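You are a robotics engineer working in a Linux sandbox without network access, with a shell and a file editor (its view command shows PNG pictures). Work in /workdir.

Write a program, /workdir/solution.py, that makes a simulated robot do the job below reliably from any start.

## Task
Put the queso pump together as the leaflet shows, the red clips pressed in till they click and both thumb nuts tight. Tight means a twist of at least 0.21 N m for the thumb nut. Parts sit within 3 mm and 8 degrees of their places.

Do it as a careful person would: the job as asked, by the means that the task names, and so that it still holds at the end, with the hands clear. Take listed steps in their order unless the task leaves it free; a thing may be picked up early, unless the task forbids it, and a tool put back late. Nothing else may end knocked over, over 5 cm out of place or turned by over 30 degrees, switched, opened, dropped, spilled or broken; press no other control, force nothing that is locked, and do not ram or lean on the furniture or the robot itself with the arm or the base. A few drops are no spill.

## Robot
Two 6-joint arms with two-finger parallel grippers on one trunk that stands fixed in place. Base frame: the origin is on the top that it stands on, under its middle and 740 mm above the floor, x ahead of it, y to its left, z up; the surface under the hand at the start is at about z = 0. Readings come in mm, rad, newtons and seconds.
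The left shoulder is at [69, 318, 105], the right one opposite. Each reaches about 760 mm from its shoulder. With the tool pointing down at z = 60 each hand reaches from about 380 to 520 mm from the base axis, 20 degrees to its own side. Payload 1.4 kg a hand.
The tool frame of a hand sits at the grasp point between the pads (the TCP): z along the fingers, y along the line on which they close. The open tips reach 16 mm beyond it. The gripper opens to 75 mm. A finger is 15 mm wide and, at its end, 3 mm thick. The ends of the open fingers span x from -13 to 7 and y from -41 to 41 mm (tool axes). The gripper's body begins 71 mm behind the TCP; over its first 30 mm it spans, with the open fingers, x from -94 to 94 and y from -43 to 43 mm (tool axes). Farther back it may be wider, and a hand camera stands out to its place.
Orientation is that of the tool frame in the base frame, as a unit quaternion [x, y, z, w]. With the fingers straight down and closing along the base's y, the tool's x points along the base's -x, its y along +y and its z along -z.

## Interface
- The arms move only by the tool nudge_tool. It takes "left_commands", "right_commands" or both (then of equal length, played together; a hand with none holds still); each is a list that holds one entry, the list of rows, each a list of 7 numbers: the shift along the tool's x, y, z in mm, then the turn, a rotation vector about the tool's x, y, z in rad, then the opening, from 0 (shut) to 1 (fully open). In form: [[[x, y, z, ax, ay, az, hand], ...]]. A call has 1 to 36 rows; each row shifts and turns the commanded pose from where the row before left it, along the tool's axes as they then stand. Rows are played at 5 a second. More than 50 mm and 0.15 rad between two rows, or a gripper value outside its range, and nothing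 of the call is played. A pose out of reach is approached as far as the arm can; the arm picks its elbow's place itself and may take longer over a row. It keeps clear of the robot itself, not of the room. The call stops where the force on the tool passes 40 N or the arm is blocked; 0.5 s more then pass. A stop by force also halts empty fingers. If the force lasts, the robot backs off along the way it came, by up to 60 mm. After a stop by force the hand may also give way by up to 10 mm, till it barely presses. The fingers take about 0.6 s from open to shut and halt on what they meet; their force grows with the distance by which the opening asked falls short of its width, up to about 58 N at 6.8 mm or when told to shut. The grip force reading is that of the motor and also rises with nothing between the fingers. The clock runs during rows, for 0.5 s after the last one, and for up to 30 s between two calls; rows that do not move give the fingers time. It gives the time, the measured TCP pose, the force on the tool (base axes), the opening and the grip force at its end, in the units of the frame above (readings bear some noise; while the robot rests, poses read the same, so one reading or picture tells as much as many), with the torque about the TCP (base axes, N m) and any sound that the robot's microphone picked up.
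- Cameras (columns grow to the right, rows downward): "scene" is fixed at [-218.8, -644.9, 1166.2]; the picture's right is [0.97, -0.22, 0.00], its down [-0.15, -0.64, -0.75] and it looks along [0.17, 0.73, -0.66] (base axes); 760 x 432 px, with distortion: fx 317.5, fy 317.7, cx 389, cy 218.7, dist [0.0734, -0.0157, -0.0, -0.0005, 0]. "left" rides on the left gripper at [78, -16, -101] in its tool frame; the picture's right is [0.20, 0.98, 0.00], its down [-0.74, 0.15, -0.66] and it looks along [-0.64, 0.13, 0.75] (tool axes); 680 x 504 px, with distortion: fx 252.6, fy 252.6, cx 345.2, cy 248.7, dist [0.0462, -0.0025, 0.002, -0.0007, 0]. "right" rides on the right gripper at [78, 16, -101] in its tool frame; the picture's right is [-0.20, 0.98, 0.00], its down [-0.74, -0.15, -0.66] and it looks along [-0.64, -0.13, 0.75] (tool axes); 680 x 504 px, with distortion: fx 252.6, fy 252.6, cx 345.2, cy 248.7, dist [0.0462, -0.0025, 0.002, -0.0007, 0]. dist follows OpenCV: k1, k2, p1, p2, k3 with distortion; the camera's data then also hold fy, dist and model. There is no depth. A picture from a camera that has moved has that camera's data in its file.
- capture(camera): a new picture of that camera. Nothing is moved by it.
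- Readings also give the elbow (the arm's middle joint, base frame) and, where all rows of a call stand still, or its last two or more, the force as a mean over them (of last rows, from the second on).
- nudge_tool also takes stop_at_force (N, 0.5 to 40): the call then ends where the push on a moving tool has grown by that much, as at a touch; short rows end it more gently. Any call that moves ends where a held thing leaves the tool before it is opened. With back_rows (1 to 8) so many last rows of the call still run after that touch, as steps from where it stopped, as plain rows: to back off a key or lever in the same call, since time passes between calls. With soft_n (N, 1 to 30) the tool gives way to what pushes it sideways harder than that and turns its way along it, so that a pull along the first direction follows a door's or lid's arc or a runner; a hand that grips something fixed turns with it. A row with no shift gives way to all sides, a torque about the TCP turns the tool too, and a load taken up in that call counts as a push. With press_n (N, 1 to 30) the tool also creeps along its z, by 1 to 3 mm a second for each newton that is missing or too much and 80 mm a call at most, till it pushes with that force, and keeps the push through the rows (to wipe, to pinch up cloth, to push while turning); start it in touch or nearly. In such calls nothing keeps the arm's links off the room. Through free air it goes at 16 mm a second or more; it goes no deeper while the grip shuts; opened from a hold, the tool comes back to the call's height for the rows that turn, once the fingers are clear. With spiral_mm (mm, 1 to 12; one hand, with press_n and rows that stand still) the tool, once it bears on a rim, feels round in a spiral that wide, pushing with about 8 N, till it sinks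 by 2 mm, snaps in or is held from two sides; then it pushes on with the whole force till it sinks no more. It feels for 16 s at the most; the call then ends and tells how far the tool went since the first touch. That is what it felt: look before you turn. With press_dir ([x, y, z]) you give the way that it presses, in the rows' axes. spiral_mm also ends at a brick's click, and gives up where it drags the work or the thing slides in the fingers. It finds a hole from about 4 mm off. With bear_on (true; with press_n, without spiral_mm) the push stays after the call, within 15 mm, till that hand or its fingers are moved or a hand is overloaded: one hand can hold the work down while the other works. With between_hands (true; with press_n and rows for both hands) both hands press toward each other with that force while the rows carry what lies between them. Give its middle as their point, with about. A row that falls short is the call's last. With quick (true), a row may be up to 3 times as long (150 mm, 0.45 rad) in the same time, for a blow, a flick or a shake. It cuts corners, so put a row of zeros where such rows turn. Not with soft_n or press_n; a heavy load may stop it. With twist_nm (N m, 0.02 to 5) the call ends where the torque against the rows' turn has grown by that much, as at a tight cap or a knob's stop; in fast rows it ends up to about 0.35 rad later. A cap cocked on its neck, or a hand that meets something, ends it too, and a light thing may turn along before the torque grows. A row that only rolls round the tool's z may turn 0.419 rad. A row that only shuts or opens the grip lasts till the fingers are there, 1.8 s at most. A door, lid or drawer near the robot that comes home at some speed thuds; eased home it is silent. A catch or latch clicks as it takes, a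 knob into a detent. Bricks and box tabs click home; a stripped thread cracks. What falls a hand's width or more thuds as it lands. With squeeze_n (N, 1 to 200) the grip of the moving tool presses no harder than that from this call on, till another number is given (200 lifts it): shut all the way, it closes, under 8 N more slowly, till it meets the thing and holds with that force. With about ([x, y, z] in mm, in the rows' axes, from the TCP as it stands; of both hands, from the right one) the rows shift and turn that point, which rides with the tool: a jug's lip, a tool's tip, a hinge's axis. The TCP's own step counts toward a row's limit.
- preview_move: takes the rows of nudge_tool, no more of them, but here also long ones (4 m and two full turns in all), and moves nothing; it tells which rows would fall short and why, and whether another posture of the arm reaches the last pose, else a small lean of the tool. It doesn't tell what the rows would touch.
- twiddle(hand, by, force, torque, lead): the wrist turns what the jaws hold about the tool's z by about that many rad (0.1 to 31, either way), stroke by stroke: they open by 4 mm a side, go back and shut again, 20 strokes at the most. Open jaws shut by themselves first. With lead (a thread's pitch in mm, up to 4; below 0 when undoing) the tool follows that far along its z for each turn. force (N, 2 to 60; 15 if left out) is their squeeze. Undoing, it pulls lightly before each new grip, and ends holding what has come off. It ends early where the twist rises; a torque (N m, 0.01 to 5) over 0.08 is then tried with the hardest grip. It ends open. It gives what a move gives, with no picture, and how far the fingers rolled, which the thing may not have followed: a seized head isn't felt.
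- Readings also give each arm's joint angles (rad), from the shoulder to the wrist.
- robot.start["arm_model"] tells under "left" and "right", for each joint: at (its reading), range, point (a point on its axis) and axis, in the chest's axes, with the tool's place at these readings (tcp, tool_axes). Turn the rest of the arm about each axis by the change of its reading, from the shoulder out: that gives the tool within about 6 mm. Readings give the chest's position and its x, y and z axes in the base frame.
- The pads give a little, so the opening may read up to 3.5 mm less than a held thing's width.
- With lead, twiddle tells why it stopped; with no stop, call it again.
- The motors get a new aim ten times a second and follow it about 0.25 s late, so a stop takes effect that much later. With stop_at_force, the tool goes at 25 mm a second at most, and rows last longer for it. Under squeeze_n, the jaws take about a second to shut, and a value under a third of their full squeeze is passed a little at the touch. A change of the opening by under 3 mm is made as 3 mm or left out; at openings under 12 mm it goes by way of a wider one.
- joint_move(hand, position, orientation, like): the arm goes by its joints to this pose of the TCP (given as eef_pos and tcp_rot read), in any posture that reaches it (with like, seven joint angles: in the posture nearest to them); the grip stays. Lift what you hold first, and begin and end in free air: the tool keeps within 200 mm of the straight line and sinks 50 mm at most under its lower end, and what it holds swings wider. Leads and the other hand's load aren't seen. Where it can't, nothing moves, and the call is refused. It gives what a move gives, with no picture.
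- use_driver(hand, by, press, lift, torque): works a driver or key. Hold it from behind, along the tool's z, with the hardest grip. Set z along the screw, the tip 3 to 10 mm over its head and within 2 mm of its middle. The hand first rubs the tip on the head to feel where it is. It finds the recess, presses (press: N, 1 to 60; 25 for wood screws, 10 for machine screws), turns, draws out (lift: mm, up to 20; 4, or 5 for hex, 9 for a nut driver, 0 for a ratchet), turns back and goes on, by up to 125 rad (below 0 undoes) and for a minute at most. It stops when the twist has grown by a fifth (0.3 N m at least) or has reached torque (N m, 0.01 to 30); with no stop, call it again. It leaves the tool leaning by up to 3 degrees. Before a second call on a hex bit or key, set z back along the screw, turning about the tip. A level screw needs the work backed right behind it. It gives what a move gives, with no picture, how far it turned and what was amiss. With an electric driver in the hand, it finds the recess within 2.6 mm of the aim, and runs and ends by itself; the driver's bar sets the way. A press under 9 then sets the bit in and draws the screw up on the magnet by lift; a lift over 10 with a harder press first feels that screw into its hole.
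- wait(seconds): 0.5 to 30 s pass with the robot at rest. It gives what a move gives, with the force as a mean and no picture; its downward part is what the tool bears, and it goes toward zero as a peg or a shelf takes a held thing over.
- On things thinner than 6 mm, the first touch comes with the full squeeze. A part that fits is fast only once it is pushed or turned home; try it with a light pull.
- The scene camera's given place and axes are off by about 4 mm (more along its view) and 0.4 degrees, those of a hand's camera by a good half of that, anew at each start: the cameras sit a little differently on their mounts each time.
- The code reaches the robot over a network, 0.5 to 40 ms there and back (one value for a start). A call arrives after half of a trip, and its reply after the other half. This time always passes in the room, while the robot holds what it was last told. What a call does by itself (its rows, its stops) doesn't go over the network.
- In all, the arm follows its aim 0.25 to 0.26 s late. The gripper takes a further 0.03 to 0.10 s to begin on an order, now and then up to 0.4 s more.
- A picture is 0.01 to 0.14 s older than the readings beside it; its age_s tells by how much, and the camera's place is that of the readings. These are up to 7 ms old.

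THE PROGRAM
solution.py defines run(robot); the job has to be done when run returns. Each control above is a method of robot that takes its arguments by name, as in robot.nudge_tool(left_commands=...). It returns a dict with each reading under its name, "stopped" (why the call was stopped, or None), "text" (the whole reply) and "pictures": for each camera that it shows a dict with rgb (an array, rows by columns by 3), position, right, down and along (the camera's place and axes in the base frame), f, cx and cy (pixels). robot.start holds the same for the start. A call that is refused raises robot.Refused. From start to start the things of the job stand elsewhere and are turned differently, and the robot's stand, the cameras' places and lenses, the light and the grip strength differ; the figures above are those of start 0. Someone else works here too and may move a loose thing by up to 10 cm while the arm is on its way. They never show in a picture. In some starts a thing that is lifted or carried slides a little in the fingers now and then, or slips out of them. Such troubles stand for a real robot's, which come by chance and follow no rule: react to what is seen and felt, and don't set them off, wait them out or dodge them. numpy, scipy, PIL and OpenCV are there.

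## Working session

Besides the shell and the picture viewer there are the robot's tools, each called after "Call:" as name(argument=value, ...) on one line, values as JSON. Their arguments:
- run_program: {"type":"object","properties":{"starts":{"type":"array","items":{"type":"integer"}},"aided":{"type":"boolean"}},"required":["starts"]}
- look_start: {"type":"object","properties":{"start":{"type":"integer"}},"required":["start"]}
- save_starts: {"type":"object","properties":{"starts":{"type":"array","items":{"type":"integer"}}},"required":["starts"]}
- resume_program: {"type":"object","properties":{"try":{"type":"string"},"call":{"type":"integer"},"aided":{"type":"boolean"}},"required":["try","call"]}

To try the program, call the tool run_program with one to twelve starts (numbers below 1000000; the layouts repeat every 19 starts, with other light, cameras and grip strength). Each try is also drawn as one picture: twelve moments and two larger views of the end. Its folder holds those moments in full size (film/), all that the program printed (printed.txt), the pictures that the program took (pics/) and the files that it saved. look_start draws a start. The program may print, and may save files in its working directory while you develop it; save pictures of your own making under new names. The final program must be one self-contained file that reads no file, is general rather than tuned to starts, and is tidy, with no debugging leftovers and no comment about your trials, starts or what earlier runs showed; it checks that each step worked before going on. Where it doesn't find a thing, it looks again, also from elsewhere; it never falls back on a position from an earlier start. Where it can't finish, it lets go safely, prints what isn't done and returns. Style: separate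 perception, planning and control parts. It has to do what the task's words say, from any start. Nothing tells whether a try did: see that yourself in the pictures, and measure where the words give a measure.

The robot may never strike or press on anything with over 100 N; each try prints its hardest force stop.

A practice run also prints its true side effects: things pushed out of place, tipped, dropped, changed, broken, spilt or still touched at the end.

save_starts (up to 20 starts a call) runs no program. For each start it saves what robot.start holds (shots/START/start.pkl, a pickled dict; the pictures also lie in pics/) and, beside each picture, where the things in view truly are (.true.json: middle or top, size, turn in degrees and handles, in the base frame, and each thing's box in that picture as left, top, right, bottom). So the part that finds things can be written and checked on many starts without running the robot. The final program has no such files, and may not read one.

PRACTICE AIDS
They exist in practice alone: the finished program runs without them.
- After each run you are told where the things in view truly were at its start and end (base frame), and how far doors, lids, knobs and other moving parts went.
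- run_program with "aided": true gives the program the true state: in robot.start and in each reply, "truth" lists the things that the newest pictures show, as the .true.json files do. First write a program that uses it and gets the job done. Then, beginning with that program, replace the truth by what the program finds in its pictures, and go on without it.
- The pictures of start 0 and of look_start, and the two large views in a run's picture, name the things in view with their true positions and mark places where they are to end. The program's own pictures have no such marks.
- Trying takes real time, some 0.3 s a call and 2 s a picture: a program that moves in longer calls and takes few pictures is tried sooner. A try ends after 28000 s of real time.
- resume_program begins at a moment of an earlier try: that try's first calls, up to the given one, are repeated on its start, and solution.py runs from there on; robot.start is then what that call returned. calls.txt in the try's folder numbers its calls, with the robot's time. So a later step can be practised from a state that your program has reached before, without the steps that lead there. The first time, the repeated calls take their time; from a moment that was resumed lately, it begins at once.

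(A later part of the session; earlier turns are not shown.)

```bash
cd /workdir; cat src/56_pushing.py src/58_views.py src/70_control.py src/75_touch.py
```

```text
# ----------------------------------------------------------------------------------------------
# Planning: pushing a part out of a place where no grasp reaches it
# ----------------------------------------------------------------------------------------------

@dataclass
class Push:
    """An arm's fingertips start at a pose beside a part, and move it by a shift."""
    side: str
    start: np.ndarray
    shift: np.ndarray

    OPENING = 6.0
    RUN_UP = 15.0

    @property
    def tools(self):
        return shift(np.outer(np.linspace(0, 1, 7), self.shift + self.RUN_UP * unit(self.shift))) @ self.start


def pushes(planner, part, beside):
    """Ways to push a part, those that leave it easiest to take first.

    The planner's terrain lacks the part; the navigators in beside have it in theirs.
    """
    shifts = clear_shifts(planner, part)
    if not len(shifts):
        return
    yaws = np.array([0, -30, 30, 45] if part.kind.alike else [0]) * DEG
    ends = np.array([moved(part.pose, np.r_[yaw * Z, by], part.middle) for by in shifts for yaw in yaws])
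    ends = planner.site.settled(part.kind, ends)
    costs = np.min([Reaches(navigator, part.kind, ends, part.kind.grasps, 25, 40 * DEG).by_pose(0)
                    for navigator in planner.navigators.values()], axis=0)
    costs = np.minimum(costs, 6).reshape(-1, len(yaws)).mean(1) + np.abs(norm(shifts, axis=1) - 50) / 100
    room = np.min([norm(part.middle + shifts - foot, axis=1) for foot in (*FOOT.values(), np.zeros(3))], axis=0)
    for index in np.argsort(costs + np.maximum(160 - room, 0) / 40):
        for side, navigator in planner.navigators.items():
            push = push_by(navigator, beside[side], part, shifts[index])
            if push:
                yield push


def clear_shifts(planner, part):
    """The shifts by which a part can slide without meeting anything or climbing the board's edge."""
    site, terrain, shifts = planner.site, planner.terrain, []
    for way in lifted(ring(1, yaw_of(site.board) + around(12)), 0):
        for length in (25, 50, 80, 110):
            poses = shift(np.outer(np.linspace(0, length, 12), way)) @ part.pose
            depths, skin = site.depth(part.kind, poses), apply(poses[2:], part.kind.skin)
            climb = (depths - np.minimum.accumulate(depths)).max()
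            if climb < 3 and terrain.height_near(skin, 4).max() < BOARD_TOP + 2:
                shifts.append(length * way)
    return np.array(shifts)


def push_by(navigator, beside, part, by):
    """The most upright push with which an arm can shift a part like this; None if there is none."""
    way, skin = unit(by), apply(part.pose, part.kind.skin)
    in_line = skin[np.abs((skin - part.middle) @ np.cross(Z, way)) < 9]
    tip = part.middle + (((in_line - part.middle) @ way).min() - Push.RUN_UP) * way
    tip[2] = navigator.terrain.height_near(tip + np.outer(np.linspace(0, norm(by) + Push.RUN_UP, 20), way), 8).max() + 2.5
    if tip[2] > in_line[:, 2].max() - 5:
        return None
    for gap in (4, 2):
        for lean in np.arange(0, 46, 15) * DEG:
            turns = (turn(Z, around(12 if lean else 1))[:, None] @ turn(Y, lean) @ turn(Z, around(24)) @ DOWN).reshape(-1, 4, 4)
            options = [Push(navigator.model.side, start, by) for start in shift(tip + 6 * np.sin(lean) * Z) @ turns @ shift(-FINGERTIP)]
            tools = np.array([push.tools for push in options]).swapaxes(0, 1)
            postures = navigator.model.solve(np.array([shift(25 * way_up(tools[0])) @ tools[0], *tools]))
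            free = navigator.in_reach(postures).all(0)
            for index, station in enumerate(postures):
                free[free] = (beside if index < 2 else navigator).free(station[free], Push.OPENING, gap, 0.5)
            if free.any():
                return options[np.where(free, navigator.model.room(postures).min(0), -1).argmax()]
    return None
# ----------------------------------------------------------------------------------------------
# Planning: views
# ----------------------------------------------------------------------------------------------

def fan_of_views(navigator, board):
    """Postures in which a camera sweeps the board, once rolled to each side."""
    foot = navigator.model.foot
    low, high = np.clip(np.arctan2(board[1, 3] + np.array([-330, 330]) - foot[1, 3], 130), -65 * DEG, 65 * DEG)
    swings = np.linspace(high, low, int(np.ceil((high - low) / (33 * DEG))) + 1)
    sweeps = [turn(Z, swings[::way]) @ shift((240, 0, 200)) @ turn(Y, -14 * DEG) @ turn(Z, way * np.pi / 2) @ DOWN
              for way in (1, -1)]
    return usable(navigator, foot @ np.vstack(sweeps))


def usable(navigator, tools):
    postures = navigator.model.solve(tools)
    postures = postures[navigator.in_reach(postures, 0.08)]
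    return postures[navigator.free(postures, FULL_OPENING, navigator.TRANSIT + 4)]


def views_of(navigator, target, distances=(190, 250)):
    """Postures from which the camera has a point in the clear part of its picture."""
    turns = [turn(Z, around(12)) @ turn(Y, pitch * DEG) @ turn(X, roll * DEG) @ DOWN
             for pitch in (-35, -20, -5, 10, 25) for roll in (-25, 0, 25)]
    sights = place_of(navigator.model.mount) + np.outer(distances, apply(turn(Y, -15 * DEG), Z))
    return usable(navigator, (shift(target) @ np.vstack(turns)[:, None] @ shift(-sights)).reshape(-1, 4, 4))


def varied(postures, known, count):
    """Postures that differ as much as can be from the known ones and each other, as a short tour."""
    chosen, tour = list(known), [known[-1]]
    for _ in range(min(count, len(postures))):
        gaps = [norm((postures - other) * (1, 1, 1, 1, 1, 0.35), axis=1) for other in chosen]
        chosen.append(postures[np.min(gaps, 0).argmax()])
    waiting = chosen[len(known):]
    while waiting:
        tour.append(waiting.pop(np.argmin([np.abs(other - tour[-1]).max() for other in waiting])))
    return tour[1:]


def next_view(navigator, here, points, screens, eyes=(), facing=Z):
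    """A posture near the present one that shows the points on a face, from a side that the eyes lack."""
    model, target = navigator.model, points.mean(0)
    postures = views_of(navigator, target, (150, 190, 240, 320))
    toward = place_of(model.tool(postures) @ model.camera) - target
    costs = 0.5 * np.abs(postures - here).max(1) + norm(toward, axis=1) / 150 + 4 * np.maximum(0.75 - np.abs(unit(toward) @ facing), 0)
    for eye in eyes:
        costs += 5 * np.maximum(0.6 - norm(unit(toward) - unit(eye - target), axis=1), 0)
    best = (np.inf, None)
    for index in np.argsort(costs)[:60]:
        if costs[index] < best[0]:
            hidden = 1 - Picture.imagined(model, postures[index]).shows(points, screens).mean()
            best = min(best, (costs[index] + 5 * hidden, postures[index]), key=lambda pair: pair[0])
    return best
# ----------------------------------------------------------------------------------------------
# Control
# ----------------------------------------------------------------------------------------------

class Arm:
    """Drives one arm along true joint angles, making up for its errors and its friction."""

    LAG = np.array([4.0, 8.5, 8.0, 9.5, 9.0, 7.5]) * 1e-3      # behind the command, from friction
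    DRAG = np.array([0, 0, 0, 0.09, 0.09, 0.09])               # s that the wrist trails the rest
    ROW_TIME, MOST_ROWS = 0.2, 36

    def __init__(self, robot, side):
        self.robot, self.side = robot, side
        start = robot.start
        tool = shift(start[side + '_eef_pos'])
        tool[:3, :3] = Rotation.from_quat(start[side + '_tcp_rot']).as_matrix()
        picture = Picture(start['pictures'][side])
        self.model = ArmModel(side, start['arm_model'][side]['range'], inverse(tool) @ picture.pose, picture)
        self.opening, self.sounds = FULL_OPENING, ''
        self.read(start)
        self.trust_reading()

    def read(self, reply):
        """Takes the motors' angles from a reply, sharpened by the finer reading of the TCP."""
        angles = np.array(reply[self.side + '_joint angles'])[READ_JOINTS]
        angles = (angles - UPRIGHT_READING) * MIRROR[self.side]
        miss = reply[self.side + '_eef_pos'] - FOOT[self.side] - place_of(link_frames(angles)[6])
        rates = jacobian(angles)[3:]
        self.motors = angles + np.linalg.solve(rates.T @ rates + 170 ** 2 * np.eye(6), rates.T @ miss)
        self.width = reply[self.side + '_gripper_width']
        self.force = np.array(reply[self.side + '_wrist_force'])
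        self.torque = np.array(reply[self.side + '_torque'])
        self.sounds += str(reply.get('heard', ''))
        self.reply = reply

    def trust_reading(self):
        """Takes the arm to be commanded to where it is."""
        self.command = self.motors.copy()
        self.aim, self.aimed_heading = self.joints, np.zeros(6)

    def trust_command(self):
        """Works out anew what the command aims at, after the model has changed."""
        motors = self.command - self.LAG * self.aimed_heading
        self.aim = motors + self.model.slip(motors, self.aimed_heading)

    @property
    def heading(self):
        return np.clip((self.command - self.motors) / self.LAG, -1, 1)

    @property
    def joints(self):
        return self.motors + self.model.slip(self.motors, self.heading)

    @property
    def tool(self):
        return self.model.tool(self.joints)

    def picture(self):
        shot = self.robot.capture(camera=self.side)['pictures'][self.side]
        return Picture(shot, self.model, self.motors, self.heading, self.width)

    def send(self, rows, **options):
        self.read(self.robot.nudge_tool(**{self.side + '_commands': [rows]}, **options))
        return self.reply['stopped'] or ('fell short' if 'out of reach' in self.reply['text'] else None)

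    def rows_to(self, commands):
        """The rows that take the commanded pose through these postures."""
        tools = link_frames(np.vstack([self.command, commands]))[6]
        rows = []
        for step in inverse(tools[:-1]) @ tools[1:]:
            count = int(max(norm(place_of(step)) / 49, norm(turn_of(step)) / 0.148)) + 1
            part = turn_of(step) / count
            for index in range(count):
                by = apply(turn(part, -index), place_of(step) / count)
                rows.append([*map(float, by), *map(float, part), self.opening / FULL_OPENING])
        return rows

    def commands_for(self, postures):
        """Motor commands that bring the true angles through postures, one in each row's time."""
        steps = np.diff(np.vstack([self.aim, postures]), axis=0)
        headings = []
        for step in steps:
            self.aimed_heading = np.clip(self.aimed_heading + step / 0.003, -1, 1)
            headings.append(self.aimed_heading)
        self.aim, headings = postures[-1], np.array(headings)
        commands = postures - self.model.slip(postures - self.model.errors[:6], headings) + self.LAG * headings
        return commands + self.DRAG * np.vstack([steps[1:], np.zeros(6)]) / self.ROW_TIME

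    def play(self, postures, rest=0):
        """Goes through postures, one to a row, then rests for some rows."""
        commands = self.commands_for(np.array(postures))
        commands = np.vstack([commands] + [commands[-1]] * rest)
        rows = self.rows_to(np.clip(commands, self.model.low + 0.004, self.model.high - 0.004))
        self.command = np.clip(commands[-1], self.model.low + 0.004, self.model.high - 0.004)
        for first in range(0, len(rows), self.MOST_ROWS):
            trouble = self.send(rows[first:first + self.MOST_ROWS])
            if trouble and 'left the tool' in trouble:
                self.trust_reading()
                raise Slipped('it has slipped in the fingers')
            if trouble:
                self.find_command()
                raise Setback(f'the {self.side} arm was stopped: {trouble}')

    def follow(self, path, speed=1.0, rest=0):
        """Goes along a path, easing in and out; speed is a share of the greatest."""
        path = between(np.vstack([self.aim, path]), 0.03)
        if len(path) > 1:
            tools = link_frames(path)[6]
            steps = inverse(tools[:-1]) @ tools[1:]
            rows = np.max([norm(place_of(steps), axis=1) / 42, norm(turn_of(steps), axis=1) / 0.125,
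                           np.abs(np.diff(path, axis=0)).max(1) / 0.17], axis=0) / speed
            lengths = np.r_[0, np.cumsum(rows)]
            count = np.arange(1, int(lengths[-1]) + 4)
            paces = np.minimum(np.minimum(count, count[::-1]) / 3, 1)
            path = along(path, lengths, np.cumsum(paces) / paces.sum() * lengths[-1])
        self.play(path, rest=rest)

    def may_reach(self, tool):
        """Whether the robot lets the hand come down on a pose that lies near its own body."""
        postures = self.model.solve(shift(np.outer((25, 12, -1), way_up(tool))) @ tool)
        if min(norm((place_of(tool) - foot)[:2]) for foot in (*FOOT.values(), np.zeros(3))) > 230:
            return True
        aloft = np.array([postures[0, 0], -0.2, 0.3, 1.2, 0, 0])
        path = between(np.vstack([self.aim, (self.aim[0], *aloft[1:]), aloft, self.model.raised(postures[0], 60), postures]), 0.6)
        tools = link_frames(np.vstack([self.command, path[1:] - self.model.errors[:6]]))[6]
        opening = self.width / FULL_OPENING
        rows = [[*map(float, place_of(step)), *map(float, turn_of(step)), min(opening, 0.6)] for step in inverse(tools[:-1]) @ tools[1:]]
        text = self.robot.preview_move(**{self.side + '_commands': [rows[-self.MOST_ROWS:]]})['text']
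        return not any(f'row {len(rows) - back}:' in text for back in range(3))

    def find_command(self):
        """After a stop the command is unknown: rises a little and sets it anew."""
        rise = link_frames(self.motors)[6][2, :3] * 6
        self.send([[*map(float, rise), 0, 0, 0, self.opening / FULL_OPENING]] * 3)
        self.anchor()

    def anchor(self):
        """Commands the arm to where it is read to be."""
        here = self.motors
        tool = shift(FOOT[self.side]) @ link_frames(here)[6]
        try:
            self.read(self.robot.joint_move(
                hand=self.side, position=place_of(tool).tolist(),
                orientation=Rotation.from_matrix(tool[:3, :3]).as_quat().tolist(),
                like=[float(angle) for angle in self.reply[self.side + '_joint angles']]))
        except self.robot.Refused:
            pass
        self.trust_reading()
        self.command = here

    def grip(self, opening, squeeze=None):
        """Opens the fingers to a width or, with a squeeze in N, shuts them on what lies between."""
        self.opening = float(np.clip(opening, 0, FULL_OPENING))
        self.send(self.rows_to([self.command] * 2), **({'squeeze_n': squeeze} if squeeze else {}))
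# ----------------------------------------------------------------------------------------------
# Control: the last millimetres
# ----------------------------------------------------------------------------------------------

def line_of(arm, tool, direction, heights):
    """The postures that have the tool at some heights above a pose."""
    postures = arm.model.solve(shift(np.outer(heights, direction)) @ tool)
    if (arm.model.room(postures) <= 0).any():
        raise Setback(f'a pose is out of the {arm.side} arm\'s reach')
    return postures


def land(arm, tool, height):
    """Comes down on a pose from a height, again if it is missed; gives the miss that is left."""
    trim = np.zeros(6)
    for start in (height, 12, 12):
        postures = line_of(arm, tool, way_up(tool), np.linspace(start, 0, 5))
        arm.follow(postures[:1] + trim, 0.3)
        arm.follow(postures + trim, 0.11, rest=1)
        miss = apply(arm.tool, FINGERTIP) - apply(tool, FINGERTIP)
        if norm(miss[:2]) < 2.2 and abs(miss[2]) < 1.2:
            break
        trim += np.clip(postures[-1] - arm.joints, -0.012, 0.012)
    return miss


class RunUp:
    """Comes down on a pose the same way each time, so that friction leaves the same miss.

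    Every joint is given a way of its own to go, also those that the descent hardly needs.
    """

    LEAST = np.array([0.014, 0.012, 0.012, 0.025, 0.03, 0.03])
    SPEED = 0.06

    def __init__(self, arm, tool, direction):
        self.arm, self.direction, self.trim = arm, direction, np.zeros(6)
        at, below = line_of(arm, tool, direction, (0, -6))
        self.offset = np.copysign(np.maximum(np.abs(at - below) * 14 / 6, self.LEAST), at - below)

    def start(self, tool):
        posture = line_of(self.arm, tool, self.direction, [0])[0] + self.trim + self.offset
        return np.clip(posture, self.arm.model.low + self.arm.model.errors[:6], self.arm.model.high + self.arm.model.errors[:6])

    def to(self, tool, beyond=0.0):
        """Stops at the pose, and learns from the miss, or goes on through it."""
        postures = line_of(self.arm, tool, self.direction, np.linspace(0, -beyond, 4))
        self.arm.follow([self.start(tool)], 0.25)
        self.arm.follow(postures + self.trim, self.SPEED, rest=2)
        if not beyond:
            self.trim += postures[0] - self.arm.joints

    def down(self, tool, depth, speed=0.12):
        """Goes on from where it is to a depth below the pose."""
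        reached = (place_of(tool) - place_of(self.arm.model.tool(self.arm.aim - self.trim))) @ self.direction
        self.arm.follow(line_of(self.arm, tool, self.direction, -np.linspace(reached, depth, 6)) + self.trim, speed, rest=1)

    def insert(self, tool, gap, way):
        """Goes down from a pose, over a gap and on into a fit; tells how far it has got into that."""
        def sunk():
            return (place_of(tool) - place_of(self.arm.tool)) @ self.direction - gap

        for depth in [depth for depth in (8, 15, 25, 35, 45) if depth < way - 1 or depth == 8] + [way + 2]:
            if depth == 8:
                self.to(tool, gap + depth)
            else:
                self.down(tool, gap + depth)
            for radius in (3, 5, 7):
                if sunk() < min(depth - 3, way - 2.5):
                    self.wiggle(radius)
            if sunk() < depth - 6.5:
                break
        return sunk()

    def wiggle(self, radius):
        """Circles once round the present aim, so that a part which bears on a rim can slip in."""
        centre = self.arm.aim
        angles = np.linspace(0, 3 * np.pi, 19)[1:]
        circle = lifted(ring(1, angles), 0) * radius * np.minimum(1, np.minimum(angles, angles[-1] - angles) / 1.5)[:, None]
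        self.arm.play(centre + circle @ np.linalg.inv(jacobian(centre))[:, 3:].T, rest=1)


def strain_for(arm, force, point):
    """How much farther the joints must be commanded for the hand to push with a force at a point."""
    lever = point - place_of(arm.tool)
    return jacobian(arm.joints).T @ np.r_[np.cross(lever, force), force] / 1000 / STIFFNESS


def press(arm, direction, point, most):
    """Pushes ever harder at a point till a click is heard, and eases off; tells whether it was."""
    rest, start = arm.aim, place_of(arm.tool)
    for force in np.arange(6, most + 1, 4):
        if has_clicked(arm) or (place_of(arm.tool) - start) @ direction > 9:
            break
        arm.follow([rest + strain_for(arm, force * direction, point)], 0.1, rest=1)
    arm.follow([rest], 0.2)
    return has_clicked(arm)


def has_clicked(arm):
    return 'snap' in arm.sounds or 'click' in arm.sounds


class Screwing:
    """Turns a nut stroke by stroke.  While it runs, the fingers slip before its thread can strip."""

    RUNNING_SQUEEZE = 28.0
    MET, TIGHT = 0.19, 0.48           # twists in N m as they read, with the wrist's friction

    def __init__(self, arm, tools, opening, axis):
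        self.arm, self.opening, self.axis = arm, opening, axis
        self.postures = arm.model.solve(tools)
        self.sunk = arm.model.solve(shift(np.outer(np.linspace(0, -2, len(tools)), axis[:3, 2])) @ tools)
        self.span = np.abs(turn_of(tools[1:] @ inverse(tools[:-1])) @ axis[:3, 2]).sum()

    @property
    def twist(self):
        """With which the hand turns the nut clockwise."""
        lever = (place_of(self.arm.tool) - place_of(self.axis)) / 1000
        return (self.arm.torque + np.cross(lever, self.arm.force)) @ self.axis[:3, 2]

    def take(self, squeeze):
        self.arm.grip(0, squeeze)
        if not 24 < self.arm.width < 33:
            raise Setback(f'the fingers shut to {self.arm.width:.0f} mm beside the nut')

    def go_back(self):
        self.arm.grip(self.opening)
        reached = norm(self.postures - self.arm.aim, axis=1).argmin()
        self.arm.follow(self.postures[reached::-1], 1.15)

    def stroke(self):
        """Turns the nut through the whole span; tells whether it has come to bear on something."""
        self.take(self.RUNNING_SQUEEZE)
        try:
            self.arm.follow(self.sunk, 1.15)
            met = self.twist > self.MET
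        except Slipped:
            met = True
        self.go_back()
        return met

    def screw(self, turns):
        """Goes on for so many turns at most; tells whether the nut got tight."""
        return any(self.stroke() and self.tighten() for _ in range(int(turns * 2 * np.pi / self.span) + 1))

    def tighten(self):
        """Goes on in short steps with the hardest grip; tells whether the twist got high enough."""
        self.take(200)
        lengths, twists = np.linspace(0, self.span, len(self.postures)), [0]
        for angle in np.arange(0.03, min(self.span, 0.8), 0.03):
            self.arm.play(along(self.postures, lengths, [angle]), rest=1)
            twists.append(self.twist)
            if min(twists[-2:]) > self.TIGHT - 0.12 and twists[-1] > self.TIGHT:
                break
        self.go_back()
        return max(twists) > self.TIGHT
```

```bash
cd /workdir; cat src/80_crew.py src/82_finding.py
```

```text
# ----------------------------------------------------------------------------------------------
# Control: both arms at the site
# ----------------------------------------------------------------------------------------------

@dataclass
class Held:
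    """A part in a hand."""
    arm: Arm
    kind: Kind
    grasp: Grasp
    origin: Reach

    @property
    def pose(self):
        return self.arm.tool @ inverse(self.grasp.pose)

    @property
    def load(self):
        return apply(inverse(self.grasp.pose), self.kind.skin)


class Crew:
    """The two arms at the site: one works while the other waits out of the way."""

    PARKED = {'left': np.array([0.7, -0.55, 0.55, 1.1, 0, 0]), 'right': np.array([-0.7, -0.55, 0.55, 1.1, 0, 0])}

    def __init__(self, robot, site):
        self.site = site
        self.arms = {side: Arm(robot, side) for side in FOOT}
        self.ready = []              # the arms that are calibrated
        self.working = None
        self.held = None

    def navigator(self, arm, without=None):
        """For an arm once it has its turn."""
        others = [(other.model, self.PARKED[other.side] if other is self.working else other.aim)
                  for other in self.arms.values() if other is not arm]
        return Navigator(arm.model, Terrain(self.site, others, without))

    def planner(self, kind, without=None):
        return Planner(self.site, {arm.side: self.navigator(arm, without) for arm in self.ready}, kind)

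    def park(self):
        if self.working:
            self.go(self.working, self.PARKED[self.working.side], FULL_OPENING)
            self.working = None

    def rise(self, arm, opening=0.0):
        """Lifts a hand till it has room to travel, even with its fingers so far open."""
        path = self.navigator(arm).ascent(arm.aim, max(opening, arm.width), self.held and self.held.load)
        if len(path) > 1:
            arm.follow(path, 0.35)

    def go(self, arm, posture, opening=None, rest=0):
        """Takes an arm to a posture, round all that is in the way."""
        if arm is not self.working:
            self.park()
            self.working = arm
        self.rise(arm, opening or 0.0)
        route = self.navigator(arm).route(arm.aim, posture, opening or arm.width, self.held and self.held.load)
        arm.opening = opening or arm.opening
        arm.follow(route, 0.8 if self.held else 1.0, rest)

    def pictures_from(self, arm, postures):
        pictures = []
        for posture in postures:
            try:
                self.go(arm, posture, None if self.held else FULL_OPENING, rest=2)
                pictures.append(arm.picture())
            except Setback as setback:
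                print(setback)
        return pictures

    def look_at(self, points, eyes=(), without=None, facing=Z):
        """A picture of some points, by the working arm unless the other sees them much better."""
        screens, views = self.site.screens(points.mean(0), without), []
        for arm in [self.held.arm] if self.held else self.ready:
            cost, posture = next_view(self.navigator(arm), arm.aim, points, screens, eyes, facing)
            views.append((cost + 1.5 * (arm is not self.working), arm, posture))
        cost, arm, posture = min(views, key=lambda view: view[0])
        return self.pictures_from(arm, [posture]) if np.isfinite(cost) else []

    def look_around(self, points, count, without=None, known=(), facing=Z):
        """Pictures of some points from several sides."""
        pictures = []
        for _ in range(count):
            pictures += self.look_at(points, [picture.eye for picture in [*known, *pictures]], without, facing)
        return pictures
# ----------------------------------------------------------------------------------------------
# Job: finding things
# ----------------------------------------------------------------------------------------------

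def find_board(robot):
    """The board's rough pose, from the scene camera."""
    board = search_board([Picture(robot.start['pictures']['scene'])])
    if board is None:
        board = search_board([Picture(robot.capture(camera='scene')['pictures']['scene'])])
    if board is None:
        raise Setback('the board is not in view')
    return board


def survey(crew):
    """Finds the housing and the parts, and calibrates the arms that are near them."""
    site, pictures, middle = crew.site, [], crew.site.board[1, 3]
    for side in sorted(FOOT, key=lambda side: abs(FOOT[side][1] - middle)):
        if not crew.ready or abs(FOOT[side][1] - middle) < 480:
            pictures += calibrate(crew, crew.arms[side])
    site.heaps, site.surveyed = find_cloth(pictures, site), True
    mosaic = Mosaic(pictures, site, site.area)
    for kind in (TUBE, COVER, RETAINER, ROTOR, BUSH, CLIP, NUT, ROLLER):
        search_parts(kind, len(kind.seats), mosaic, site)
    for kind in STEPS:
        while len(site.loose(kind)) < len(kind.seats) and hunt(crew, kind, None, pictures, 4):
            pass


def calibrate(crew, arm):
    """Takes pictures of the board and the housing with one arm, and fits that arm's errors."""
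    site, calibration, first = crew.site, Calibration(arm.model), not crew.ready
    crew.park()
    crew.rise(arm)
    arm.anchor()
    navigator = crew.navigator(arm)
    pictures = crew.pictures_from(arm, fan_of_views(navigator, site.board))
    picture, fit = search_housing(pictures, site.board)
    for spot in apply(site.board, [(-130, 0, 80), (-130, -170, 80), (-130, 170, 80)]):
        if not fit:
            pictures += crew.pictures_from(arm, varied(views_of(navigator, spot, (280, 340)), [arm.aim], 3))
            picture, fit = search_housing(pictures[-3:], site.board)
    if not fit:
        raise Setback('the housing is not in view')
    if first:
        site.housing = shift((*place_of(fit.pose)[:2], BOARD_TOP)) @ turn(Z, yaw_of(fit.pose))
    calibration.landmark(HOUSING, site.housing, (0.03, 0.03, *LEVEL[2:]) if first else FIXED)
    calibration.add(HOUSING, picture, fit)
    calibration.solve()
    calibration.use_housing(pictures)
    views = views_of(navigator, apply(calibration.poses[HOUSING], RACE_TOP * Z))
    pictures += crew.pictures_from(arm, varied(views, [arm.aim], 9))
    calibration.use_housing(pictures)
    site.housing = calibration.poses[HOUSING]
    if first:
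        site.board = search_board(pictures)
        if site.board is None:
            raise Setback('the board is not in view')
        site.board = fit_edges(BOARD, site.board, pictures, LEVEL, (8, 6, 4, 3, 2), site.furniture).pose
        overhangs = site.inside_board(apply(site.housing, HOUSING.corners)).min() < -20
        calibration.spreads[HOUSING] = (0.03, 0.03, 0.2, 30, 30, 3) if overhangs else LEVEL
    calibration.landmark(BOARD, site.board, LEVEL if first else FIXED)
    for _ in range(3):
        calibration.use_board(pictures, site.furniture)
    site.housing, site.board = calibration.poses[HOUSING], calibration.poses[BOARD]
    arm.trust_command()
    crew.ready.append(arm)
    return pictures


def find_housing_again(crew):
    """Looks from high up for the housing, which has been moved."""
    site, arm = crew.site, crew.working
    site.surveyed, pictures = False, []
    try:
        for distances in ((250, 300), (300, 360)):
            views = views_of(crew.navigator(arm), apply(site.housing, RACE_TOP * Z), distances)
            pictures += crew.pictures_from(arm, varied(views, [arm.aim], 3))
            _, fit = search_housing(pictures, site.board)
            if fit:
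                level = shift((*place_of(fit.pose)[:2], site.housing[2, 3])) @ turn(Z, yaw_of(fit.pose))
                return site.move_housing(fit_edges(HOUSING, level, pictures, (0.01, 0.01, 0.2, 30, 30, 1)).pose)
    finally:
        site.surveyed = True
    raise Setback('the housing is not in view')


def hunt(crew, kind, last_seen, pictures, rounds=8):
    """Looks for one more part, near where it was last seen and then all over; tells whether it is found."""
    site, known = crew.site, len(crew.site.parts)
    places = Grid(*site.area, 20.0).places.reshape(-1, 2)
    places = np.c_[places, site.surface(places) + 10]
    places = places[crew.navigator(crew.working).terrain.height_near(places, 5) < places[:, 2] + 40]
    worth = 1.0 * (np.min([norm(places - FOOT[arm.side], axis=1) for arm in crew.ready], 0) < 580)
    if last_seen is not None:
        worth *= 0.05 + np.exp(-0.5 * (norm(places[:, :2] - last_seen[:2], axis=1) / 80) ** 2)
    neighbours = norm(places[:, None, :2] - places[:, :2], axis=2) < 60

    def count_in(new):
        for picture in new:
            worth[picture.shows(places, site.furniture) & (norm(places - picture.eye, axis=1) < 400)] *= 0.4

    count_in(pictures)
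    for _ in range(rounds):
        for _ in range(3):
            near = neighbours[(neighbours @ worth).argmax()]
            new = crew.look_at(places[near & (worth >= np.median(worth[near]))], [picture.eye for picture in pictures[-2:]])
            pictures += new
            worth[near] *= 0.6
            count_in(new)
        search_parts(kind, 1, Mosaic(pictures, site, site.area), site)
        if len(site.parts) > known:
            return True
    return False
```

```bash
cd /workdir; cat src/85_handling.py src/90_job.py
```

```text
# ----------------------------------------------------------------------------------------------
# Job: taking a part, putting it down, putting it in
# ----------------------------------------------------------------------------------------------

class Handling:
    """Does things with parts, and keeps the site's record of them true."""

    HOVER = 3.5
    HARDEST = 200

    def __init__(self, crew):
        self.crew, self.site = crew, crew.site
        self.last_seen = None        # where a part was when it went missing
        self.tried = []              # poses of the tool from which nothing has come

    def tries_like(self, tool):
        return sum(norm(step_between(other, tool, FINGERTIP) * (90, 90, 90, 1, 1, 1)) < 45 for other in self.tried)

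    def first_allowed(self, reaches):
        """The cheapest reach that the robot allows; those like earlier tries count as dearer."""
        reaches = sorted(reaches, key=lambda reach: reach.cost + 1.5 * self.tries_like(reach.tool))
        return next((reach for reach in reaches[:40] if self.crew.arms[reach.side].may_reach(reach.tool)), None)

    def choose(self, parts, sides=None):
        """The part that is easiest to take and put in, and the reach for it if there is any."""
        crew = self.crew
        owners = {reach: part for part in parts for reach in crew.planner(part.kind, part).picks(part.pose, sides, crew.working)}
        reach = self.first_allowed(owners)
        return owners.get(reach, parts[0]), reach

    def lose(self, part, place):
        self.site.parts.remove(part)
        self.last_seen = place

    def look_again(self, part, pictures, twins=False):
        if not pictures or not follow_part(part, pictures, self.site, twins):
            self.lose(part, part.middle)
            raise Setback('it is not where it was')

    def inspect(self, part):
        """Looks at a part from two sides, so as to be sure how it lies."""
        facing = part.pose[:3, 0] if part.kind is CLIP else Z
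        part.close_ups = self.crew.look_around(apply(part.pose, part.kind.skin[::5]), 2, part, facing=facing)
        self.look_again(part, part.close_ups, twins=True)

    def fetch(self, kind):
        """Takes a loose part, or does what it needs first: a close look, or a push."""
        part, reach = self.choose(self.site.loose(kind))
        failures = sum(norm(apply(tool, FINGERTIP) - part.middle) < kind.body.radius + 10 for tool in self.tried)
        if not part.close_ups and (not reach or failures or kind.twins or not kind.rests_flat(part.pose)):
            self.inspect(part)
        elif (not reach or failures > 3) and (push := self.choose_push(part)):
            self.push(part, push)
        elif reach:
            self.pick(part, reach)
        else:
            part.close_ups = ()
            raise Setback('no grasp reaches it, and it cannot be pushed')

    def choose_push(self, part):
        crew = self.crew
        for push in pushes(crew.planner(part.kind, part), part, crew.planner(part.kind).navigators):
            if not self.tries_like(push.start) and all(map(crew.arms[push.side].may_reach, push.tools[[0, -1]])):
                return push
        return None

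    def push(self, part, push):
        """Pushes a part to a roomier place, where it has to be looked for anew."""
        crew, arm = self.crew, self.crew.arms[push.side]
        self.tried.append(push.start)
        crew.go(arm, crew.navigator(arm).above(push.start, 30), push.OPENING)
        land(arm, push.start, 25)
        self.lose(part, part.middle + push.shift)
        postures = arm.model.solve(push.tools)
        arm.follow(postures, 0.12, rest=1)
        arm.follow(postures[-2:-1], 0.2)
        crew.rise(arm)

    def pick(self, part, reach):
        """Takes a loose part, after a last look at it from just above."""
        crew, kind = self.crew, part.kind
        arm, pictures = crew.arms[reach.side], [] if kind.rests_flat(part.pose) else list(part.close_ups)
        self.tried.append(reach.tool)
        for _ in range(3):
            crew.go(arm, crew.navigator(arm).above(reach.tool, 45), reach.opening, rest=2)
            pictures.append(arm.picture())
            self.look_again(part, pictures)
            planned, (_, reach) = self.tried.pop(), self.choose([part], [arm.side])
            self.tried.append(reach.tool if reach else planned)
            if reach is None:
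                raise Setback('the grasp does not fit')
            if norm(step_between(planned, reach.tool, FINGERTIP) * (60, 60, 60, 1, 1, 1)) < 16:
                break
        else:
            crew.go(arm, crew.navigator(arm).above(reach.tool, 45), reach.opening)
        arm.opening, part.close_ups = reach.opening, ()
        miss = land(arm, reach.tool, 25)
        if norm(miss) > 5:
            raise Setback(f'the fingers stop {norm(miss):.0f} mm from their place')
        arm.grip(0, kind.squeeze)
        width = arm.width
        if not -5.5 < width - reach.grasp.width < 3:
            arm.grip(max(reach.opening, width + 6))
            raise Setback(f'the fingers shut to {width:.0f} mm instead of {reach.grasp.width:.0f}')
        self.site.parts.remove(part)
        self.tried.pop()
        crew.held = Held(arm, kind, first_held(reach, kind, arm.picture()), replace(reach, seat=None, lift=1.5))
        crew.rise(arm)

    def check_grasp(self):
        """Looks at the part in the hand, which may have slid; gives the picture."""
        held = self.crew.held
        picture = held.arm.picture()
        grasp = follow_held(held.kind, held.grasp, picture)
        if grasp is None:
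            raise Setback('it does not show between the fingers')
        held.grasp = grasp
        return picture

    def deliver(self, to_seat=True):
        """Takes the held part to its seat, or puts it down to be taken anew."""
        held = self.crew.held
        if to_seat:
            self.check_grasp()
        reach = self.first_allowed(self.crew.planner(held.kind).places(held.arm, held.grasp, to_seat)) or held.origin
        self.tried.append(reach.tool)
        if reach.seat is None:
            self.put_down(reach)
        else:
            self.put_in(reach)
        self.tried.pop()

    def let_go(self, opening):
        held = self.crew.held
        part = Part(held.kind, held.pose)
        held.arm.grip(max(opening, held.arm.width + 6))
        self.crew.held = None
        self.site.parts.append(part)
        self.crew.rise(held.arm)
        return part

    def put_down(self, reach):
        crew, held = self.crew, self.crew.held
        crew.go(held.arm, crew.navigator(held.arm).above(reach.tool, 20), rest=2)
        held.grasp = follow_held(held.kind, held.grasp, held.arm.picture()) or held.grasp
        tool = shift((reach.lift - 0.5) * Z) @ reach.pose @ held.grasp.pose
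        held.arm.follow(line_of(held.arm, tool, Z, (15, 10, 5, 0)), 0.1, rest=1)
        self.let_go(reach.opening).pose = reach.pose

    def line_up(self, reach):
        """Brings the held part exactly over its seat; gives the run-up and the tool's pose there."""
        crew, site, held = self.crew, self.site, self.crew.held
        kind, arm = held.kind, held.arm
        up = site.housing[:3, 2]
        raised = shift((kind.entry + self.HOVER) * up)
        tool = raised @ reach.tool
        run_up = RunUp(arm, tool, up)
        crew.go(arm, run_up.start(tool))
        for _ in range(4):
            run_up.to(tool)
            picture = self.check_grasp()
            in_hand = [(kind.body, held.pose)]
            back = register(picture, site, in_hand)
            if kind is ROLLER:
                follow_rotor([picture], site, in_hand)
            wanted = kind.nearest_alike(raised @ back @ site.seat(kind, reach.seat), held.pose)
            tool = wanted @ held.grasp.pose
            miss = step_between(wanted, held.pose, kind.lowest(wanted))
            if norm(miss[3:]) > 15 or norm(miss[:3]) > 12 * DEG:
                raise Setback('it is no longer in line with its seat')
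            if norm(miss[3:5]) < 0.8 and norm(miss[:3]) * kind.body.radius < 1.0 and abs(miss[5]) < 1.5:
                break
        return run_up, tool

    def put_in(self, reach):
        """Lowers the held part onto its seat, feeling how far it goes, and lets go of it."""
        held = self.crew.held
        kind, arm = held.kind, held.arm
        run_up, tool = self.line_up(reach)
        way = kind.entry - (THREAD if kind is NUT else reach.lift)
        arm.sounds = ''
        left = way - run_up.insert(tool, self.HOVER, way)
        if left > (min(10, way - 12) if kind in (BUSH, ROTOR, ROLLER) else 2.5):
            raise Setback(f'it sticks {left:.0f} mm above its seat')
        if kind is CLIP:
            arm.grip(0, self.HARDEST)
            if not press(arm, -run_up.direction, apply(held.pose, kind.body.middle), 42):
                raise Setback('it does not click')
        self.check_seat(self.let_go(reach.opening), reach.seat, THREAD * (kind is NUT))

    def look_at_seat(self, part, index, height=0.0):
        """Looks from several sides at a part that has been put in; gives its fit and its miss."""
        site, kind = self.site, part.kind
        part.seat, pictures = index, []
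        part.pose = kind.nearest_alike(site.seat(kind, index) @ shift(height * Z), part.pose)
        for _ in range(2):
            skin = apply(part.pose, kind.skin)
            top = skin[skin[:, 2] > part.middle[2]]
            for picture in self.crew.look_around(top[::1 + len(top) // 30], 2, part, pictures):
                register(picture, site)
                pictures.append(picture)
            fit = fit_at_seat(part, part.pose @ shift(-height * Z), pictures, site)
            miss = step_between(part.pose, fit.pose, kind.body.middle)
            seated = fit.support > 0.4 and norm(miss[3:5]) < 2.8 and miss[5] < 3.0 and norm(miss[:2]) < 6 * DEG
            if seated:
                break
        return seated, fit, miss

    def check_seat(self, part, index, height=0.0):
        """Notes a part as put in if it sits in its seat, or at a height over it."""
        seated, fit, miss = self.look_at_seat(part, index, height)
        if seated:
            part.pose = moved(part.pose, miss * (0, 0, 1, 1, 1, 0), place_of(part.pose))
        elif fit.support > 0.4:
            part.pose, part.seat = fit.pose, None
            raise Setback(f'it lies {norm(miss[3:]):.1f} mm and {norm(miss[:2]) / DEG:.0f} degrees from its seat')
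        else:
            self.lose(part, part.middle)
            raise Setback('it does not show in its seat')

    def screw_down(self, nut):
        """Runs a nut down its stud and tightens it."""
        crew, site = self.crew, self.site
        if self.tried:
            self.check_seat(nut, nut.seat, THREAD)
        side, opening, tools = crew.planner(NUT, nut).stroke(site.seat(NUT, nut.seat), crew.working)
        arm, planned = crew.arms[side], site.housing
        self.tried.append(tools[0])
        crew.go(arm, crew.navigator(arm).above(tools[0], 30), opening, rest=2)
        change = register(arm.picture(), site) @ site.housing @ inverse(planned)
        if norm(step_between(np.eye(4), change, nut.middle)[3:]) > 8:
            raise Setback('its stud is not where it was')
        land(arm, change @ tools[0], 22)
        tight = Screwing(arm, change @ tools, opening, site.seat(NUT, nut.seat)).screw(THREAD / PITCH + 3)
        crew.rise(arm)
        if not tight:
            raise Setback('it does not get tight')
        if not self.look_at_seat(nut, nut.seat)[0]:
            raise Setback('it is tight, but does not show on the cover')
        nut.tight = True
# ----------------------------------------------------------------------------------------------
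# Job: the leaflet's steps
# ----------------------------------------------------------------------------------------------

class Job:
    """Goes through the steps in their order, and tries a step again after a setback."""

    MOST_MOVES = 45
    MOST_SETBACKS = 16

    def __init__(self, crew):
        self.crew, self.site, self.handling = crew, crew.site, Handling(crew)

    def assemble(self):
        for kind in STEPS:
            while self.left_to_do(kind):
                self.advance(kind)

    def left_to_do(self, kind):
        slack = [part for part in self.site.parts if part.kind is NUT is kind and part.seat is not None and not part.tight]
        return len(self.site.open_seats(kind)) * (1 + (kind is NUT)) + len(slack)

    def advance(self, kind):
        """Gets one more part into its seat, or one more nut tight."""
        before, setbacks, in_this_grasp, astray = self.left_to_do(kind), 0, 0, False
        self.handling.tried = []
        for _ in range(self.MOST_MOVES):
            try:
                if astray:
                    find_housing_again(self.crew)
                    astray = False
                else:
                    self.next_move(kind, to_seat=in_this_grasp < 3)
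            except Setback as setback:
                print(f'{kind.name}: {setback}')
                astray = astray or isinstance(setback, Astray)
                setbacks, in_this_grasp = setbacks + 1, in_this_grasp + 1
                self.regain()
            if self.left_to_do(kind) < before and not astray:
                return
            if setbacks > self.MOST_SETBACKS:
                break
            in_this_grasp *= self.crew.held is not None
        raise Lost(f'the {kind.name} could not be put in')

    def next_move(self, kind, to_seat):
        handling = self.handling
        slack = [part for part in self.site.parts if part.kind is NUT and part.seat is not None and not part.tight]
        if slack:
            handling.screw_down(slack[0])
        elif self.crew.held:
            handling.deliver(to_seat)
        elif self.site.loose(kind) and handling.last_seen is None:
            handling.fetch(kind)
        else:
            last_seen, handling.last_seen = handling.last_seen, None
            if not hunt(self.crew, kind, last_seen, []) and not self.site.loose(kind):
                raise Lost(f'the {kind.name} is nowhere in view')

    def regain(self):
        """Gets the hand clear after a setback, and notes where a part has slipped out of it."""
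        crew, held = self.crew, self.crew.held
        try:
            if held:
                held.arm.grip(0, held.kind.squeeze)
            if held and held.arm.width < min(held.grasp.width - 7, 8):
                self.handling.last_seen, crew.held = place_of(held.pose), None
            if crew.working:
                crew.rise(crew.working)
        except Setback as setback:
            print(setback)

    def withdraw(self):
        """Puts down what is still held, and takes the hands away."""
        for _ in range(4):
            try:
                if self.crew.held:
                    self.handling.deliver(to_seat=False)
                return self.crew.park()
            except Setback as setback:
                print(setback)
                self.regain()

    def report(self):
        undone = [kind.name for kind in STEPS if self.left_to_do(kind)]
        print('not done: ' + ', '.join(undone) if undone else 'done: the pump is together and both nuts are tight')


def run(robot):
    try:
        job = Job(Crew(robot, Site(find_board(robot))))
    except Setback as setback:
        return print(f'nothing is done: {setback}')
    try:
        survey(job.crew)
        job.assemble()
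    except (Setback, Lost) as trouble:
        print(trouble)
    job.withdraw()
    job.report()
```

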